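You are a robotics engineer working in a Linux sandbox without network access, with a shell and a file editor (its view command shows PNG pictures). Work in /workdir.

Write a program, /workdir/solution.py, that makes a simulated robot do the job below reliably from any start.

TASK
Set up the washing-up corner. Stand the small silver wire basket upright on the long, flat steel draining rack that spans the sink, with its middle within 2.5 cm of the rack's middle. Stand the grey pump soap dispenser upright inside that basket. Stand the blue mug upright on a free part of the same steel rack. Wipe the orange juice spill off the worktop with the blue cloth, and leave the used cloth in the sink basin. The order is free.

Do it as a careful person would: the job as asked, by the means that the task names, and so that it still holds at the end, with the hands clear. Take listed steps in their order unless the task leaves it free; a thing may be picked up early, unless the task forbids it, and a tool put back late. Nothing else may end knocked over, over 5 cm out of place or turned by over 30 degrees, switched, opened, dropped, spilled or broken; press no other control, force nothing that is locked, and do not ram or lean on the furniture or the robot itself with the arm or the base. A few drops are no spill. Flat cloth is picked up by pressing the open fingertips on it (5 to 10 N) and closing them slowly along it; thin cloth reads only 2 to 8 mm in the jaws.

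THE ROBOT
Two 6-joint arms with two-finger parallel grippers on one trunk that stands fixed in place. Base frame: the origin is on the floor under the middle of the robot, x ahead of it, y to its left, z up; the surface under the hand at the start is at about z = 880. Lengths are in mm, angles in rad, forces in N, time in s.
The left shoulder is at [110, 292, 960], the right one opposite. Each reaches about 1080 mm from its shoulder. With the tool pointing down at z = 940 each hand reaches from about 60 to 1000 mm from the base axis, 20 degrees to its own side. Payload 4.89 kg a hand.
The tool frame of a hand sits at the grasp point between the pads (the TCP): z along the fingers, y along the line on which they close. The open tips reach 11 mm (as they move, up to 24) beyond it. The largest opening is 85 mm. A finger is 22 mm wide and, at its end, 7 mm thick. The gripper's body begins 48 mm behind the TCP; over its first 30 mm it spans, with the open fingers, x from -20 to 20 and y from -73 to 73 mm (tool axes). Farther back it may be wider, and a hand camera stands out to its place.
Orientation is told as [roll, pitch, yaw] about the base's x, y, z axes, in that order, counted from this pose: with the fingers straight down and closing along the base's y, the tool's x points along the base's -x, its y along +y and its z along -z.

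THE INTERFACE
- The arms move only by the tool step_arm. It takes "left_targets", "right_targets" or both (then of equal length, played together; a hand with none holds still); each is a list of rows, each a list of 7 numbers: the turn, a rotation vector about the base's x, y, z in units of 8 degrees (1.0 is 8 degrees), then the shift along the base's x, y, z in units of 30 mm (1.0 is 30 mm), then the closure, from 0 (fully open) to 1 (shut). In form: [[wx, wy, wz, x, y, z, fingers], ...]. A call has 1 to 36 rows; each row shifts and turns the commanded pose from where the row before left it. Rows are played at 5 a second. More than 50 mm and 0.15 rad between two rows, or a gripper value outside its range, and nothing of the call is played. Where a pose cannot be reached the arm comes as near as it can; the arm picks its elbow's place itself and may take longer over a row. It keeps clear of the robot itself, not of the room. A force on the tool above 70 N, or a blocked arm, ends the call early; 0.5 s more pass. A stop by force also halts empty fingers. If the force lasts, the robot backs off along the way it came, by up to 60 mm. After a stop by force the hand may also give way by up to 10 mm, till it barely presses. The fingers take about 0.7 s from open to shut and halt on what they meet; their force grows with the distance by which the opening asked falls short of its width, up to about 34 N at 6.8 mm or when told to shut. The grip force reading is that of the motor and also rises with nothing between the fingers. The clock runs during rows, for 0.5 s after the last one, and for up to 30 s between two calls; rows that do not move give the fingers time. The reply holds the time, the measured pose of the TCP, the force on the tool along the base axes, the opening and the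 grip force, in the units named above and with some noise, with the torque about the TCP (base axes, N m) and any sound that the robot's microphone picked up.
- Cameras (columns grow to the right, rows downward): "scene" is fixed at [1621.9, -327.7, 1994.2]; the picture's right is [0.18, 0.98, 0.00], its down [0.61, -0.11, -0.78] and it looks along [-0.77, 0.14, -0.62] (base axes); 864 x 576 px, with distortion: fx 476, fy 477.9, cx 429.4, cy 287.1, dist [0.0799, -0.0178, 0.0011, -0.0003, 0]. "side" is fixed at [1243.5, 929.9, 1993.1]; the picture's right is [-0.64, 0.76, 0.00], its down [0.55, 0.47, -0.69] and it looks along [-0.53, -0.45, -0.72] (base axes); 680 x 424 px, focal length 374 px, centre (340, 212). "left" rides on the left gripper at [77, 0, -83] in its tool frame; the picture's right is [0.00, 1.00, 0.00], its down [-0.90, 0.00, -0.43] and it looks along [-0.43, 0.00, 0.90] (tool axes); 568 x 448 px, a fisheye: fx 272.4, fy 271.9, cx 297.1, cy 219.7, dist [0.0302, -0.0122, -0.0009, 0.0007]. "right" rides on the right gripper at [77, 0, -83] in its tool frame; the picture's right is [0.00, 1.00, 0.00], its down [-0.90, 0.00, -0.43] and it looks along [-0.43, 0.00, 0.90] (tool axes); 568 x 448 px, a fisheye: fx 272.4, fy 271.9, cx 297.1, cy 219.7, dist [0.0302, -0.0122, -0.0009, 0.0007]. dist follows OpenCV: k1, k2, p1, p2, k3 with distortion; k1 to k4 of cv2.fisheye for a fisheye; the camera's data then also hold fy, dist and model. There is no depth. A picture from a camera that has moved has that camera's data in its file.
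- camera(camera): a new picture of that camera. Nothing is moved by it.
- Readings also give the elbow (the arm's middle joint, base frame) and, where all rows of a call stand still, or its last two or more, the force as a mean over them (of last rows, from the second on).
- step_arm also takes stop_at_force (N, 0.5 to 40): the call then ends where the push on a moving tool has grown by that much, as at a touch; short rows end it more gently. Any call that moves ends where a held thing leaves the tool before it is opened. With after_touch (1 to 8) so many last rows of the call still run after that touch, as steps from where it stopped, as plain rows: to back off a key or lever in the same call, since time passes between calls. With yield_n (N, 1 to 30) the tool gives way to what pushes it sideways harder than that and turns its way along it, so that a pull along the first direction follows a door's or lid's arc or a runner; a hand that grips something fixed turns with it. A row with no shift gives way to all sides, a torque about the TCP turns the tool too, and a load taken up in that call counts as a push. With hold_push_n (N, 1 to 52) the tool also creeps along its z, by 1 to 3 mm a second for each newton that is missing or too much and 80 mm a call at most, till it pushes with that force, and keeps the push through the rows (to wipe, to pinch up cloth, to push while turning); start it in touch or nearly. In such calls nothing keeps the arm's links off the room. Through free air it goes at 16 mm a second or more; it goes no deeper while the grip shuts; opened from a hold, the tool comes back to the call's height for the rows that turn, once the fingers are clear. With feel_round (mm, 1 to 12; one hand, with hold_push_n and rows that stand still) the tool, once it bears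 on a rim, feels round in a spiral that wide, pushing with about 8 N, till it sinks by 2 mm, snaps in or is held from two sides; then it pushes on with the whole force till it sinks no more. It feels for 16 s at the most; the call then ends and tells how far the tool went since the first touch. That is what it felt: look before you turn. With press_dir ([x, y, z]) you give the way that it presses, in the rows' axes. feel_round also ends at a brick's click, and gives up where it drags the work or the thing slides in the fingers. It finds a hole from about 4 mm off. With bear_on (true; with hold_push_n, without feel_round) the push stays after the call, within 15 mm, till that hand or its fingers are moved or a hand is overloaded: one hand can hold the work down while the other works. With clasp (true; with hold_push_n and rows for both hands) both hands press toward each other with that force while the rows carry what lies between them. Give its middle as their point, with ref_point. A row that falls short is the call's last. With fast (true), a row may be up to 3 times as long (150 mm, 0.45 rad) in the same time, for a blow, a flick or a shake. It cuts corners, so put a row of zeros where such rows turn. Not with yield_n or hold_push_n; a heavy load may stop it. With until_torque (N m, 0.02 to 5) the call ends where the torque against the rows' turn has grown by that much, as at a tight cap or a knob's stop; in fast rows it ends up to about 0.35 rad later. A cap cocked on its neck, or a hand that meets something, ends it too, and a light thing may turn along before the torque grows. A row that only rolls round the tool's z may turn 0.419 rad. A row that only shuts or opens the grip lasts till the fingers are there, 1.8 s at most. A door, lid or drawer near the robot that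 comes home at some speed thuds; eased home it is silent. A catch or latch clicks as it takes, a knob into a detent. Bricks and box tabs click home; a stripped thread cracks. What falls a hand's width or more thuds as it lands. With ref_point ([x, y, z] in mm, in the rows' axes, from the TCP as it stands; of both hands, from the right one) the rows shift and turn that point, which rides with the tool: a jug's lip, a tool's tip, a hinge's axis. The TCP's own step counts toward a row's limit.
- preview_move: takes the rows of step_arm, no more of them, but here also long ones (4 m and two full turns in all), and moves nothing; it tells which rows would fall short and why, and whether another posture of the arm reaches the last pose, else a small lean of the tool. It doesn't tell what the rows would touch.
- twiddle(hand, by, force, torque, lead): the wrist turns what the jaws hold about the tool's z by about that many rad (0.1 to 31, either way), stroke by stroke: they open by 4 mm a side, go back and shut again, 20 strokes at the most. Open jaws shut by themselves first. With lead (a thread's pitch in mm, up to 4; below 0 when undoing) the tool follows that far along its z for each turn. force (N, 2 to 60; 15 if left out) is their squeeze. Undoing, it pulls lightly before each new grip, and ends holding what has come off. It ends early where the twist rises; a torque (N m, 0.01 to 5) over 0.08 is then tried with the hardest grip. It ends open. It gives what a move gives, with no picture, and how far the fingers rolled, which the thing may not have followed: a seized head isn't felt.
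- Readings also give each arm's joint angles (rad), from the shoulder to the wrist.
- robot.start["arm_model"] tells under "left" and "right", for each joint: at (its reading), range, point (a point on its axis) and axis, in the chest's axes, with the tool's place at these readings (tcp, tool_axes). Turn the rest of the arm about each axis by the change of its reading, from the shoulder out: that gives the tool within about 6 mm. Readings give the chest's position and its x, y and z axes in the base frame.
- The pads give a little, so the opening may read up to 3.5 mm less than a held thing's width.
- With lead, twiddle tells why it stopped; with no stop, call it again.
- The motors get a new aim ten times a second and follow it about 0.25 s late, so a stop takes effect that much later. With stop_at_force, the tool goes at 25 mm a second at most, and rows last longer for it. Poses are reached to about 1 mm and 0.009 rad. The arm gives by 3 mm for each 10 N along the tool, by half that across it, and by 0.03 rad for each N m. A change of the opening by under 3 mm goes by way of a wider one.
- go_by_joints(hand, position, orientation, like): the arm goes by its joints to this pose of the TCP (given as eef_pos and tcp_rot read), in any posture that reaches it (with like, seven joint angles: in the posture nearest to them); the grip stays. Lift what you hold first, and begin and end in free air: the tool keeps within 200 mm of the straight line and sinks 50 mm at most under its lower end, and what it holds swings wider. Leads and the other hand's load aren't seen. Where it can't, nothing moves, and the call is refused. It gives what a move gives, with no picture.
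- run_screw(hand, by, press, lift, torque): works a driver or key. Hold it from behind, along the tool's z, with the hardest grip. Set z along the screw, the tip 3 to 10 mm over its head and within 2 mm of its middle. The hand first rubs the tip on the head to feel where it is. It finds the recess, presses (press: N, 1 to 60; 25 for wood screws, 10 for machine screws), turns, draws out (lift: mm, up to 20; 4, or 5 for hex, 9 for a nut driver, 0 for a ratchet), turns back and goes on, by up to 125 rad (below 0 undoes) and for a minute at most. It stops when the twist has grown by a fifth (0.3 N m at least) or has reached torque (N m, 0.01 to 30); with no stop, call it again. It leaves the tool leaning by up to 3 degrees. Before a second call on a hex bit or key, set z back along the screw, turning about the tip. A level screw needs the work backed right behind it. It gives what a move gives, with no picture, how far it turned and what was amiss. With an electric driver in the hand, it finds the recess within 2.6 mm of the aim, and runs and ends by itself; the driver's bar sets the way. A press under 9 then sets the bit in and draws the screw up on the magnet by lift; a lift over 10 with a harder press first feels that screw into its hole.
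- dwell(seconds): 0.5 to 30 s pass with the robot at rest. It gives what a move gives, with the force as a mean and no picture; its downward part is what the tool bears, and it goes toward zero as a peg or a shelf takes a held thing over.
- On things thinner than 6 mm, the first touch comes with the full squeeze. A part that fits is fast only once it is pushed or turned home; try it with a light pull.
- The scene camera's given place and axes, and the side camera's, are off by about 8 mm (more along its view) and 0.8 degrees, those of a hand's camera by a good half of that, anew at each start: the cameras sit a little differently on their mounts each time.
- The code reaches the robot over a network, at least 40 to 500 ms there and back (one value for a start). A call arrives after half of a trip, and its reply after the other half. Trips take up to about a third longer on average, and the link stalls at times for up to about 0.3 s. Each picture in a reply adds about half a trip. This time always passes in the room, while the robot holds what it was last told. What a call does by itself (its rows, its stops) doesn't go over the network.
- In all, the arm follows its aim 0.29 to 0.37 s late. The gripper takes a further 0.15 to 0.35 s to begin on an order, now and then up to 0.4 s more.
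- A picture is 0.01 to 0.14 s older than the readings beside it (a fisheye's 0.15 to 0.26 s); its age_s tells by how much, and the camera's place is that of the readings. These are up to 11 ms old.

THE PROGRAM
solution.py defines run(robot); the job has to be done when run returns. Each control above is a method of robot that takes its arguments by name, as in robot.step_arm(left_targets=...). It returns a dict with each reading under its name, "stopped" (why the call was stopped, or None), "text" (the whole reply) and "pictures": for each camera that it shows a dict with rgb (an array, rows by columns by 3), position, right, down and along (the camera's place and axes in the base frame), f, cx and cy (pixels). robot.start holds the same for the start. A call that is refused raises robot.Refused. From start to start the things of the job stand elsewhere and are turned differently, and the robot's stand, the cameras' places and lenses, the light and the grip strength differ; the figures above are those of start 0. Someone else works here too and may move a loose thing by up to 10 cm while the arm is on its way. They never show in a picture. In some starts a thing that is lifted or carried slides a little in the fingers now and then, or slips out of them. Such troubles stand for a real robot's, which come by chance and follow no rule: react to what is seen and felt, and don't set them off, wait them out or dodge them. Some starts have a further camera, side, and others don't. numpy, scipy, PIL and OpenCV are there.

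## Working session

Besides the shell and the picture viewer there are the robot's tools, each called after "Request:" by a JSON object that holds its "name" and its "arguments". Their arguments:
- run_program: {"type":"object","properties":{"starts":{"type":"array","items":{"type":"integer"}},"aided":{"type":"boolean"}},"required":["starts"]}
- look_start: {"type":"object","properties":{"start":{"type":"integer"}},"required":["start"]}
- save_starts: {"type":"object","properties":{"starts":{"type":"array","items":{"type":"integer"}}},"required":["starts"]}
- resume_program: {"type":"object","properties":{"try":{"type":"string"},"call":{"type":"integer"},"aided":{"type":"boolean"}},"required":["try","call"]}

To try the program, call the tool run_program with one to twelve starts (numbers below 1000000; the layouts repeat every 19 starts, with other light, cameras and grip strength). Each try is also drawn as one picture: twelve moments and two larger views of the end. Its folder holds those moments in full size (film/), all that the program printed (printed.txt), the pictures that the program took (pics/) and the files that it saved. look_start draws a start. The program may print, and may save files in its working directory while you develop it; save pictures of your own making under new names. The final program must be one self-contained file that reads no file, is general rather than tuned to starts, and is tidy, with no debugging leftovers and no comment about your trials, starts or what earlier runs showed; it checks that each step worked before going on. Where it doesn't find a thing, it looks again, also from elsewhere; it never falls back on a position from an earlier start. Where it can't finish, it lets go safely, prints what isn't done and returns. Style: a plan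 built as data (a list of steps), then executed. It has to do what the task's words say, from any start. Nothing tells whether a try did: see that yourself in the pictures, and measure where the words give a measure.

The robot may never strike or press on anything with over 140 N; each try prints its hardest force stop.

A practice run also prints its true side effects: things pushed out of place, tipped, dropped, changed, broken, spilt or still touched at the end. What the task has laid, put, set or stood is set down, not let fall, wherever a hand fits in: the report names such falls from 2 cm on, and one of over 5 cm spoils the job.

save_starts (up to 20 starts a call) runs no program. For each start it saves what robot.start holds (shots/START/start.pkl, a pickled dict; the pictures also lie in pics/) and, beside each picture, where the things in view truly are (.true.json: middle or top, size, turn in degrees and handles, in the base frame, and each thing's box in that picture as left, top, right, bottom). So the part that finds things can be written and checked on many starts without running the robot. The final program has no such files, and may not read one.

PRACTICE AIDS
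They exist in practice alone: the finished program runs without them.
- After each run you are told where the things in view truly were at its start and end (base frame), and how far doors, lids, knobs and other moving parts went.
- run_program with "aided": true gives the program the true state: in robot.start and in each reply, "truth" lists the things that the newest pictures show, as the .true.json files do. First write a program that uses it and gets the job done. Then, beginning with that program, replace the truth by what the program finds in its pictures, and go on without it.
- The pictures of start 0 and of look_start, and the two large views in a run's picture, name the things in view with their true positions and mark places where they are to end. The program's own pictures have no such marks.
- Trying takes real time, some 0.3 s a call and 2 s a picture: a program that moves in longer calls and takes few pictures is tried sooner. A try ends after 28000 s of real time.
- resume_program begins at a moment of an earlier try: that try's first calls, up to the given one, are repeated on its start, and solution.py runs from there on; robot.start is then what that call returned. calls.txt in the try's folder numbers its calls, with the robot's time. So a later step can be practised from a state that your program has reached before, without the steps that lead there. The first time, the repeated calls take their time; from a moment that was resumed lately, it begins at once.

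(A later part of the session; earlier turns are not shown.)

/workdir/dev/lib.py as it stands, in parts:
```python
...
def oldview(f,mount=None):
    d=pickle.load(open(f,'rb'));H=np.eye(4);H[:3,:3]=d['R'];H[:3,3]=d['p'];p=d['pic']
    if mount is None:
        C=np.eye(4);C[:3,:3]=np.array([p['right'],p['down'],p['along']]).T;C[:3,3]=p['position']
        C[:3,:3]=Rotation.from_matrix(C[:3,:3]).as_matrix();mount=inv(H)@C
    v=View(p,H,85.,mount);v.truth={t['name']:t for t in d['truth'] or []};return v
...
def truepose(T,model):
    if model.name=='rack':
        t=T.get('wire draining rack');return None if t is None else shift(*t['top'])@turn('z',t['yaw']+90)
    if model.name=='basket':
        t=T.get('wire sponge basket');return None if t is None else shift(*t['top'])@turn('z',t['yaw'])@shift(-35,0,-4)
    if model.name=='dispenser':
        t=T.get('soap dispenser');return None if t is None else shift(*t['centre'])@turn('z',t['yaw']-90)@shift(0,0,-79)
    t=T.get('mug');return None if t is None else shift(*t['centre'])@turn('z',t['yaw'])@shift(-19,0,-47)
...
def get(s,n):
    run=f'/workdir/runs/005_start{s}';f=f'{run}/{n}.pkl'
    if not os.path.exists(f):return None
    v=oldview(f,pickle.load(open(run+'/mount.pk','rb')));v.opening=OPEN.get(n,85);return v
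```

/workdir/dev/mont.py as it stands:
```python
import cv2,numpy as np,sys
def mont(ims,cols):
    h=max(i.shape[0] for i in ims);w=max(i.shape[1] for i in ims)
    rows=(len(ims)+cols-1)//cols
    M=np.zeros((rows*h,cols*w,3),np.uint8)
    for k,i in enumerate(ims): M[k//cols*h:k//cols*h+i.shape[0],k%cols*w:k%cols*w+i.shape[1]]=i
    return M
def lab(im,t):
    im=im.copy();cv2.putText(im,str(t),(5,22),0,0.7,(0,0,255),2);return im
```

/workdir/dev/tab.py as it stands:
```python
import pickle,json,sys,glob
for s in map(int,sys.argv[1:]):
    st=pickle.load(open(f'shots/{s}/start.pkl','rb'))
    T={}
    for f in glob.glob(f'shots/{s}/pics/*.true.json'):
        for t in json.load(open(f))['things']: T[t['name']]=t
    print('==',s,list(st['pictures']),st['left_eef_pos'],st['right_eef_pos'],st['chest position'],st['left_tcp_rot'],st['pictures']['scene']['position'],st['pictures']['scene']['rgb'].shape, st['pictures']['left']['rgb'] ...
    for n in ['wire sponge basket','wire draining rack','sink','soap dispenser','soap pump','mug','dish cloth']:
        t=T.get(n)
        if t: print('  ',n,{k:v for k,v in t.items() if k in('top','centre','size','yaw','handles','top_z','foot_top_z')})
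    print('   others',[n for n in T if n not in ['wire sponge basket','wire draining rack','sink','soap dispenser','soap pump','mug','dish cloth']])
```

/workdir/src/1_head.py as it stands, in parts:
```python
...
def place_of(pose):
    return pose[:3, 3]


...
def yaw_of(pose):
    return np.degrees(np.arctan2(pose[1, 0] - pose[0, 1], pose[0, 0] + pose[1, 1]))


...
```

View /workdir/v/a.png

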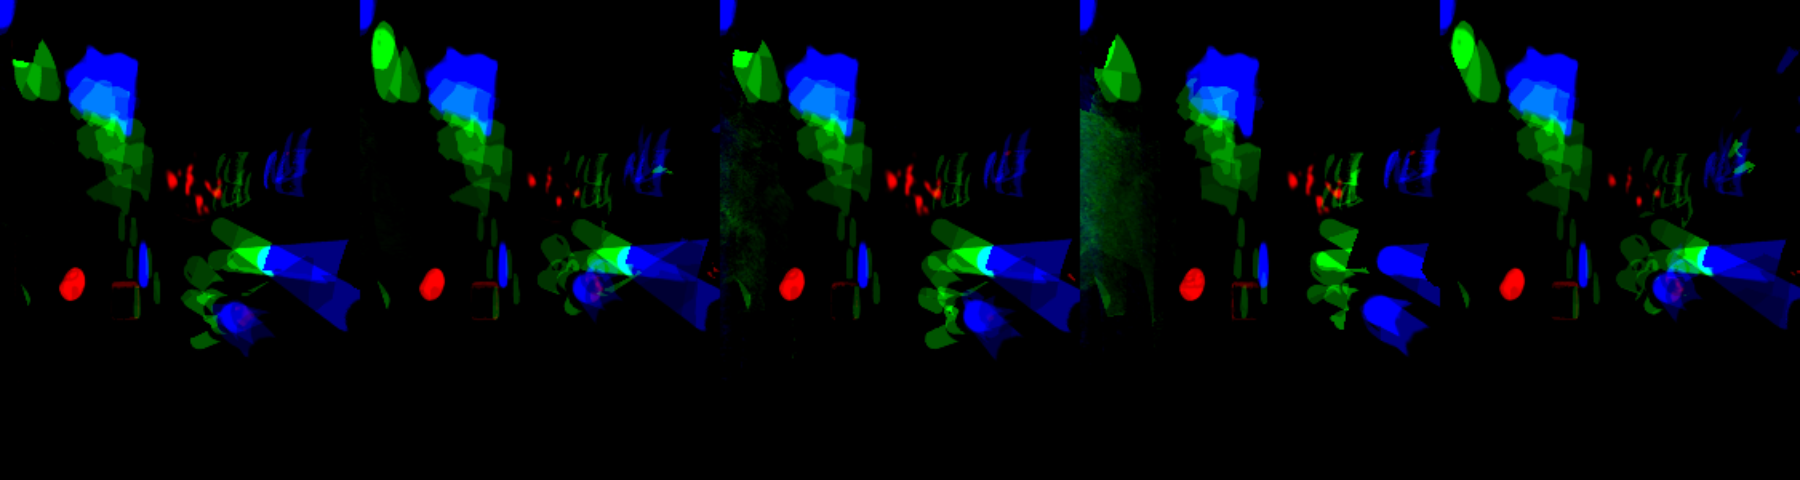

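```bash
cd /workdir && df -h . | tail -1 && python dev/tab.py 2>/dev/null | head -30; grep -h -i -A3 'reach' runs/00[2-5]*/printed.txt | grep -i -o '\[.[^]]*reach[^]]*\]' | sort | uniq -c | head; cat runs/004_start1/solution.py | sed -n '/^def run/,$p'; cat runs/004_start1/printed.txt | cut -c1-260 | tail -22
```

```text
/dev/vda        252G  1.8G   80G   3% /
      1 ['left hand out of reach, approached as far as the arm can: row 1 (row 1: joint 3 at its end (1 is at the shoulder); short by 11.0 mm and 0.0 rad)']
      1 ['left hand out of reach, approached as far as the arm can: row 1 (row 1: joint 3 at its end (1 is at the shoulder); short by 26.0 mm and 0.0 rad)']
      1 ['left hand out of reach, approached as far as the arm can: row 2 (row 2: joint 3 at its end (1 is at the shoulder); short by 14.0 mm and 0.0 rad)']
      1 ['left hand out of reach, approached as far as the arm can: row 2 (row 2: joint 3 at its end (1 is at the shoulder); short by 23.0 mm and 0.0 rad)']
      1 ['left hand out of reach, approached as far as the arm can: row 3 (row 3: joint 3 at its end (1 is at the shoulder); short by 8.0 mm and 0.0 rad)']
      1 ['left hand out of reach, approached as far as the arm can: row 4 (row 4: joint 3 at its end (1 is at the shoulder); short by 18.0 mm and 0.017 rad)']
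      1 ['left hand out of reach, approached as far as the arm can: row 4 (row 4: joint 3 at its end (1 is at the shoulder); short by 40.0 mm and 0.0 rad)']
      1 ['left hand out of reach, approached as far as the arm can: row 5 (row 5: joint 3 at its end (1 is at the shoulder); short by 10.0 mm and 0.017 rad)']
      3 ['left hand out of reach, approached as far as the arm can: row 5 (row 5: joint 3 at its end (1 is at the shoulder); short by 7.0 mm and 0.0 rad)']
      1 ['left hand out of reach, approached as far as the arm can: row 5 (row 5: joint 3 at its end (1 is at the shoulder); short by 9.0 mm and 0.017 rad)']
def run(robot):
    L=Arm(robot,'left');k=[0]
    def snap(*n):
        o=L.snap('e%02d'%k[0]);k[0]+=1;tr(o,*n);return o
    def side():
        o=L.snap('s%02d'%k[0],'scene');k[0]+=1;tr(o,C)
    C='dish cloth'
    L.go(hold=4,hold_push_n=7)
    rows=[[0]*6+[g] for g in np.linspace(.1,1,10)]+[[0]*6+[1]]*2
    o=robot.step_arm(left_targets=rows,hold_push_n=7);L.read(o);L.g=1;print(o['text'])
    snap(C)
    L.go([449,-184,1000],ori(),step=20,hold=2);snap(C)
    L.go([449,-184,1130],step=25,hold=2);snap(C);side()
    L.go([380,290,1130],step=30,hold=2);snap(C);side()
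    L.go([380,290,930],step=20,hold=2);snap(C)
    L.go([380,290,890],step=5,stop_at_force=5);snap(C);side()
    L.go(hold=3,hold_push_n=6)
    L.go([380,240,L.mp[2]],step=10,hold_push_n=6);L.go([380,340,L.mp[2]],step=10,hold_push_n=6);snap(C)
    L.go([380,240,L.mp[2]],step=10,hold_push_n=6);snap(C)
    L.go([380,240,1130],step=25);L.go([330,400,1130],step=25,hold=2);snap(C);side()
left t 136.7 cmd [ 449. -184. 1130.] at [ 448.6 -184.8 1132.3] [0.003, 0.002, -0.005] F [-0.7  0.3 -0.2] T [0.0, 0.0, -0.01] w 6.3 22.6 []
   TRUE {'name': 'dish cloth', 'centre': [445.0, -176.0, 1100.0], 'corners': [[529.0, -182.0, 1100.0], [493.0, -120.0, 1124.0], [380.0, -138.0, 1075.0], [387.0, -214.0, 1078.0]], 'top_z': 1151.0, 'own_corners': [[422.0, -145.0, 1050.0], [390.0, -190.0, 1029.0]
   TRUE {'name': 'dish cloth', 'centre': [445.0, -176.0, 1100.0], 'corners': [[529.0, -182.0, 1100.0], [493.0, -120.0, 1124.0], [380.0, -138.0, 1075.0], [387.0, -214.0, 1078.0]], 'top_z': 1151.0, 'own_corners': [[422.0, -145.0, 1050.0], [390.0, -190.0, 1029.0]
left t 141.2 cmd [ 380.  290. 1130.] at [ 380.7  291.4 1131.9] [-0.003, 0.0, 0.002] F [ 0.5 -0.2 -0.1] T [-0.02, -0.01, -0.02] w 6.3 22.5 []
   TRUE {'name': 'dish cloth', 'centre': [377.0, 299.0, 1099.0], 'corners': [[458.0, 290.0, 1092.0], [422.0, 358.0, 1122.0], [312.0, 336.0, 1074.0], [321.0, 260.0, 1077.0]], 'top_z': 1151.0, 'own_corners': [[354.0, 328.0, 1049.0], [323.0, 283.0, 1028.0], [423.
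   TRUE {'name': 'dish cloth', 'centre': [377.0, 300.0, 1099.0], 'corners': [[458.0, 290.0, 1092.0], [422.0, 358.0, 1122.0], [313.0, 338.0, 1074.0], [320.0, 262.0, 1077.0]], 'top_z': 1151.0, 'own_corners': [[355.0, 330.0, 1049.0], [322.0, 287.0, 1028.0], [423.
left t 144.6 cmd [380. 290. 930.] at [378.7 289.2 928. ] [-0.003, 0.0, 0.003] F [-0.8 -0.1  0.3] T [-0.01, 0.02, -0.01] w 6.3 22.4 []
   TRUE {'name': 'dish cloth', 'centre': [374.0, 297.0, 906.0], 'corners': [[458.0, 309.0, 903.0], [316.0, 348.0, 884.0], [300.0, 273.0, 899.0], [459.0, 257.0, 887.0]], 'top_z': 947.0, 'own_corners': [[353.0, 323.0, 881.0], [316.0, 279.0, 881.0], [421.0, 275.0
STOP stopped in row 6 (left hand): the force on the tool changed by as much as was asked; the commanded pose now lies on the row's line, as far along as the tool got
left t 146.5 cmd [380.6 290.9 910.3] at [380.6 290.9 910.3] [-0.003, 0.0, 0.002] F [0.3 0.6 2.3] T [-0.02, 0.03, 0.0] w 6.3 22.5 ["stopped in row 6 (left hand): the force on the tool changed by as much as was asked; the commanded pose now lies on the row's lin
   TRUE {'name': 'dish cloth', 'centre': [375.0, 298.0, 897.0], 'corners': [[460.0, 258.0, 886.0], [425.0, 351.0, 900.0], [316.0, 349.0, 884.0], [311.0, 263.0, 890.0]], 'top_z': 930.0, 'own_corners': [[353.0, 323.0, 881.0], [316.0, 278.0, 881.0], [419.0, 270.0
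   TRUE {'name': 'dish cloth', 'centre': [375.0, 298.0, 897.0], 'corners': [[460.0, 258.0, 886.0], [425.0, 351.0, 900.0], [316.0, 349.0, 884.0], [311.0, 263.0, 890.0]], 'top_z': 930.0, 'own_corners': [[353.0, 323.0, 881.0], [316.0, 278.0, 881.0], [419.0, 270.0
left t 148.2 cmd [380.6 290.9 910.3] at [380.5 291.  909.5] [-0.001, 0.0, 0.002] F [0.  0.7 4.8] T [0.0, 0.0, 0.0] w 6.3 21.2 []
left t 150.1 cmd [380.  240.  909.5] at [379.8 240.7 909. ] [0.002, -0.002, -0.006] F [0.5 2.2 5.2] T [0.03, 0.01, -0.01] w 6.3 22.1 []
left t 152.9 cmd [380. 340. 909.] at [380.1 338.2 909.1] [-0.007, -0.005, 0.002] F [-0.2 -1.8  5.8] T [-0.11, 0.0, -0.04] w 6.3 22.3 []
   TRUE {'name': 'dish cloth', 'centre': [374.0, 341.0, 896.0], 'corners': [[451.0, 362.0, 881.0], [322.0, 382.0, 899.0], [298.0, 315.0, 899.0], [436.0, 255.0, 881.0]], 'top_z': 928.0, 'own_corners': [[347.0, 360.0, 881.0], [323.0, 289.0, 881.0], [436.0, 255.0
left t 155.7 cmd [380.  240.  909.1] at [379.7 241.  909.1] [0.002, 0.002, 0.002] F [0.1 2.1 6.1] T [0.01, -0.02, 0.01] w 6.3 22.4 []
   TRUE {'name': 'dish cloth', 'centre': [376.0, 259.0, 896.0], 'corners': [[448.0, 173.0, 881.0], [394.0, 359.0, 882.0], [297.0, 309.0, 893.0], [362.0, 191.0, 882.0]], 'top_z': 928.0, 'own_corners': [[351.0, 335.0, 881.0], [318.0, 248.0, 881.0], [445.0, 165.0
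left t 158.3 cmd [ 380.  240. 1130.] at [ 378.9  238.7 1127.5] [-0.002, 0.003, 0.002] F [-0.5  0.4  0.8] T [-0.06, 0.01, -0.01] w 6.3 21.5 []
left t 160.8 cmd [ 330.  400. 1130.] at [ 330.1  401.7 1130.3] [-0.01, 0.002, 0.007] F [ 0.5 -0.3 -0.3] T [-0.04, 0.03, 0.01] w 6.3 21.8 []
   TRUE {'name': 'dish cloth', 'centre': [327.0, 409.0, 1095.0], 'corners': [[405.0, 402.0, 1083.0], [359.0, 470.0, 1113.0], [266.0, 433.0, 1061.0], [270.0, 374.0, 1071.0]], 'top_z': 1149.0, 'own_corners': [[296.0, 437.0, 1038.0], [279.0, 404.0, 1022.0], [370.
   TRUE {'name': 'dish cloth', 'centre': [327.0, 409.0, 1095.0], 'corners': [[407.0, 407.0, 1090.0], [360.0, 470.0, 1114.0], [267.0, 435.0, 1061.0], [269.0, 375.0, 1071.0]], 'top_z': 1149.0, 'own_corners': [[298.0, 439.0, 1038.0], [279.0, 406.0, 1022.0], [369.
```

```bash
cd /workdir && ls runs/004_start1 && python - <<'E'
import sys;sys.path.insert(0,'dev')
from lib import *
fs=sorted(glob.glob('runs/004_start1/e*.pkl'))
cv2.imwrite('v/a.png',cv2.resize(mont([lab(oldview(f).rgb[...,::-1].copy(),f[-7:]) for f in fs],3),None,fx=.8,fy=.8))
import json
for s in range(19):
    T={}
    for f in glob.glob(f'shots/{s}/pics/*.true.json'):
        d=json.load(open(f));d=d if isinstance(d,list) else d.get('things',d)
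        for t in d:T[t['name']]=t
    if s==0:print(list(T))
    b,m=truepose(T,BASKET),truepose(T,MUG)
    print(s,T['soap dispenser']['centre'][:2],'basket',place_of(b)[:2],round(yaw_of(b)),'mug',place_of(m)[:2],round(yaw_of(m)))
E
```

```text
calls.txt
e00.pkl
e01.pkl
e02.pkl
e04.pkl
e06.pkl
e07.pkl
e09.pkl
e10.pkl
e11.pkl
film
film.png
pics
printed.txt
s03.pkl
s05.pkl
s08.pkl
s12.pkl
solution.py
['wire sponge basket', 'wire draining rack', 'soap dispenser', 'mug', 'dish cloth', 'sink', 'soap pump', 'pump collar', 'sponge', 'dish brush', 'bottle brush', 'side plate', 'scouring pad', 'tumbler', 'spray bottle trigger', 'dish rack']
0 [370.0, 20.0] basket [288. 155.] -90 mug [767.3 226. ] 88
1 [370.0, 20.0] basket [325. 146.] -90 mug [770. 321.] -90
2 [370.0, 20.0] basket [355. 160.] -90 mug [792.5 393.3] -167
3 [470.0, 20.0] basket [448. 175.] -90 mug [952. 376.] 180
4 [370.0, -30.0] basket [435. 118.] -90 mug [770. 271.] -90
5 [370.0, -30.0] basket [359. 111.] -90 mug [701.  326.7] -2
6 [370.0, 20.0] basket [325. 161.] -90 mug [770. 321.] -90
7 [370.0, 20.0] basket [458. 160.] -90 mug [770. 321.] -90
8 [370.0, 20.0] basket [345. 156.] -90 mug [859.8 367. ] -171
9 [370.0, 20.0] basket [320. 143.] -90 mug [770. 321.] -90
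10 [370.0, 20.0] basket [460. 128.] -90 mug [765.3 248.3] 100
11 [370.0, 20.0] basket [403. 168.] -90 mug [807.  381.7] 4
12 [370.0, 20.0] basket [354. 158.] -90 mug [850.1 391.7] -138
13 [370.0, 20.0] basket [459.  43.] -90 mug [766.  350.1] 84
14 [370.0, -30.0] basket [410. 111.] -90 mug [790.2 343.6] -8
15 [370.0, 20.0] basket [334. 142.] -90 mug [770. 321.] -90
16 [370.0, 20.0] basket [457.  78.] -90 mug [882.3 403. ] -88
17 [370.0, 20.0] basket [288. 159.] -90 mug [753.2 394. ] -9
18 [470.0, 20.0] basket [440. 168.] -90 mug [866.  284.9] -84
```

View /workdir/v/a.png

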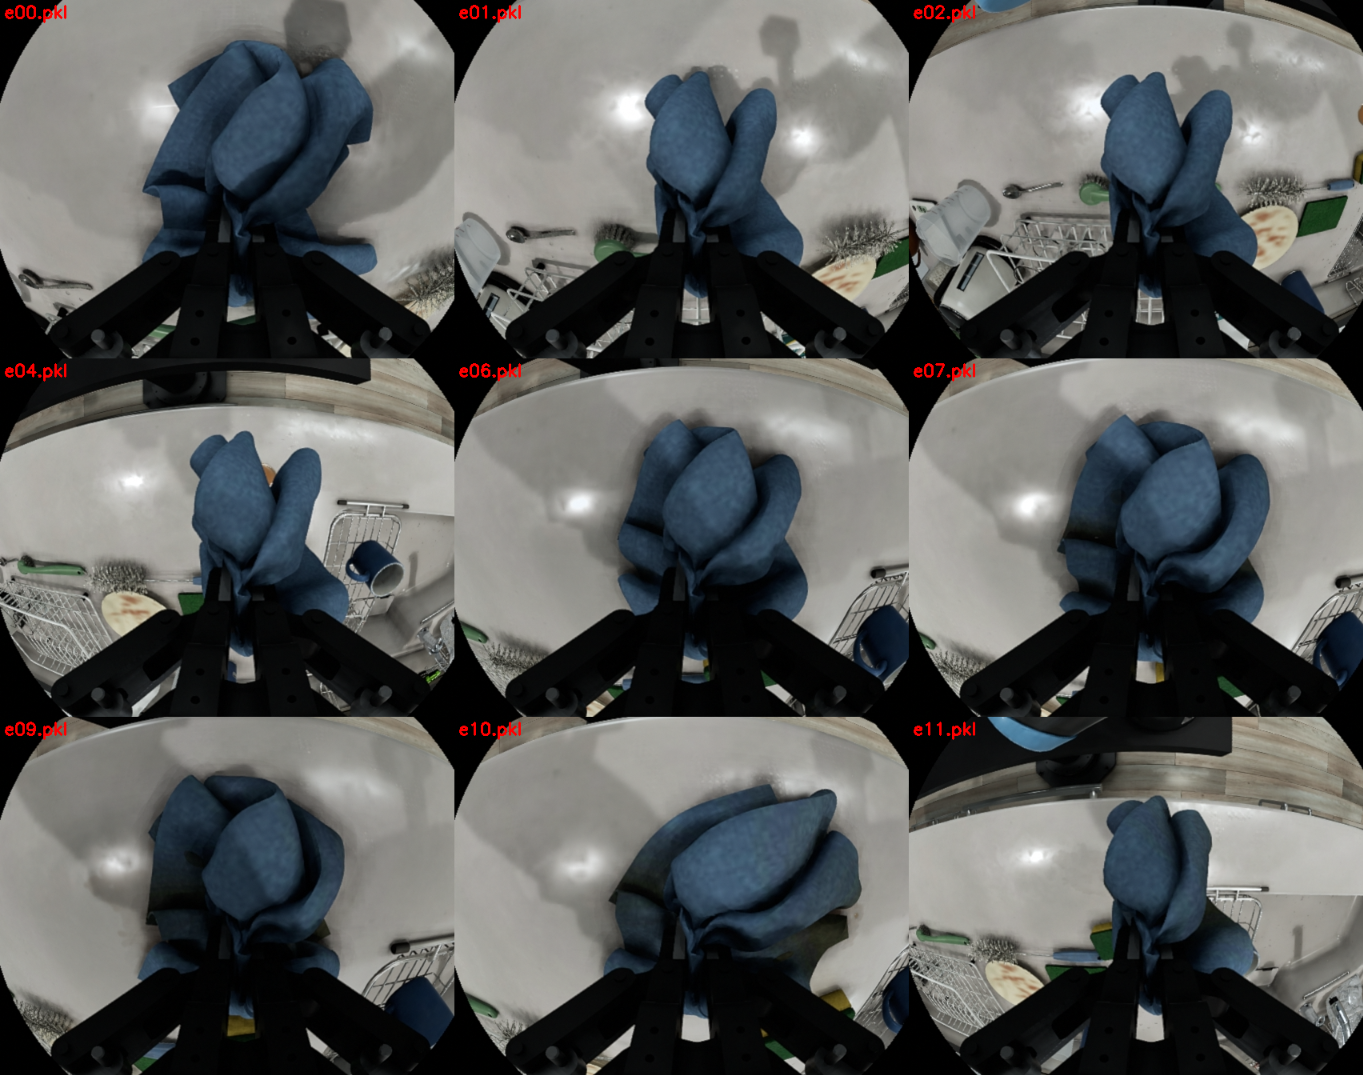

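```bash
cd /workdir && python - <<'E'
import pickle
d=pickle.load(open('shots/0/start.pkl','rb'))
m=d['arm_model']['left']
for k,v in m.items():
    if isinstance(v,list) and isinstance(v[0],dict):
        for j in v:print(j)
    else:print(k,v)
print([k for k in d])
E
grep -h 'mean' runs/004_start1/printed.txt | head -3 | cut -c1-300; head -30 runs/004_start1/printed.txt | cut -c1-200
```

```text
at [-0.37385, -0.31084, 0.0, 1.83748, 1.52664, 1.5708, -0.37402]
range [[-2.96706, 2.96706], [-1.65806, 1.95477], [0.0, 0.0], [0.03491, 2.86234], [-1.15192, 4.76475], [-2.96706, 2.96706], [-3.05433, 3.05433]]
point [[60.0, 420.0, 0.0], [110.4, 291.5, 0.0], [110.4, 291.5, 0.0], [-58.5, 366.0, 404.6], [306.1, 509.0, 421.9], [352.5, 390.8, 421.9], [445.6, 427.3, 321.9]]
axis [[0.0, 0.0, -1.0], [-0.3652, 0.9309, 0.0], [0.0, 0.0, 0.0], [-0.3652, 0.9309, 0.0], [0.3652, -0.9309, 0.0], [0.9309, 0.3652, 0.0], [0.0, 0.0, 1.0]]
slides [False, False, False, False, False, False, False]
tcp [445.6, 427.3, 179.9]
tool_axes [[-1.0, 0.0002, 0.0], [0.0002, 1.0, 0.0], [0.0, 0.0, -1.0]]
['stopped', 'text', 'time', 'left_eef_pos', 'left_tcp_rot', 'left_contact_force', 'left_ft_torque', 'left_grip_width', 'left_grasp_force', 'left_joint angles', 'left_elbow', 'right_eef_pos', 'right_tcp_rot', 'right_contact_force', 'right_ft_torque', 'right_grip_width', 'right_grasp_force', 'right_joint angles', 'right_elbow', 'chest position', 'chest axes', 'pictures', 'arm_model']
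left_mean force: [0.19, -0.15, 7.54]
right_mean force: [0.0, -0.02, 0.0]
left t 107.7 cmd [ 449.5 -185.7  895.7] at [ 449.6 -186.2  894.5] [0.026, -0.004, -0.007] F [-0.2 -1.3  7. ] T [-0.34, 0.0, 0.0] w 85.6 1.5 []
time: 132.1
left_eef_pos: [449.9, -186.5, 907.7]
left_tcp_rot: [0.033, -0.005, -0.005]
left_contact_force: [0.4, -1.3, 6.9]
left_mean force: [0.19, -0.15, 7.54]
left_ft_torque: [-0.06, 0.03, -0.01]
left_grip_width: 6.3
left_grasp_force: 23.1
left_joint angles: [0.822, 0.637, 0.0, 1.326, 1.943, 1.597, 0.817]
left_elbow: [227.5, 229.5, 1299.5]
right_eef_pos: [329.5, -680.3, 1278.0]
right_tcp_rot: [0.0, 0.0, 0.0]
right_contact_force: [0.2, 0.3, 0.4]
right_mean force: [0.0, -0.02, 0.0]
right_ft_torque: [0.0, 0.0, 0.0]
right_grip_width: 85.1
right_grasp_force: 0.0
right_joint angles: [-1.134, -0.267, 0.0, 1.445, 1.178, 1.571, -1.134]
right_elbow: [18.0, -314.9, 1371.4]
left joints allow a turn about the tool's z of: [3.84, -2.094]
chest position: [-0.1, -0.1, 959.9]
chest axes: [[1.0, 0.0, 0.0001], [0.0, 1.0, 0.0], [-0.0001, 0.0, 1.0]]
   TRUE {'name': 'dish cloth', 'centre': [446.0, -177.0, 896.0], 'corners': [[525.0, -248.0, 888.0], [500.0, -77.0, 895.0], [364.0, -137.0, 888.0], [377.0, -221.0, 882.0]], 'top_z': 927.0, 'own_corner
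left t 134.3 cmd [ 449. -184. 1000.] at [ 448.1 -183.4  995.3] [0.005, 0.002, 0.004] F [ 0.5  0.  -1.5] T [-0.01, 0.03, 0.02] w 6.3 22.2 []
   TRUE {'name': 'dish cloth', 'centre': [444.0, -175.0, 963.0], 'corners': [[526.0, -187.0, 958.0], [493.0, -119.0, 988.0], [378.0, -138.0, 938.0], [379.0, -209.0, 941.0]], 'top_z': 1015.0, 'own_corn
left t 136.7 cmd [ 449. -184. 1130.] at [ 448.6 -184.8 1132.3] [0.003, 0.002, -0.005] F [-0.7  0.3 -0.2] T [0.0, 0.0, -0.01] w 6.3 22.6 []
   TRUE {'name': 'dish cloth', 'centre': [445.0, -176.0, 1100.0], 'corners': [[529.0, -182.0, 1100.0], [493.0, -120.0, 1124.0], [380.0, -138.0, 1075.0], [387.0, -214.0, 1078.0]], 'top_z': 1151.0, 'own
   TRUE {'name': 'dish cloth', 'centre': [445.0, -176.0, 1100.0], 'corners': [[529.0, -182.0, 1100.0], [493.0, -120.0, 1124.0], [380.0, -138.0, 1075.0], [387.0, -214.0, 1078.0]], 'top_z': 1151.0, 'own
left t 141.2 cmd [ 380.  290. 1130.] at [ 380.7  291.4 1131.9] [-0.003, 0.0, 0.002] F [ 0.5 -0.2 -0.1] T [-0.02, -0.01, -0.02] w 6.3 22.5 []
```

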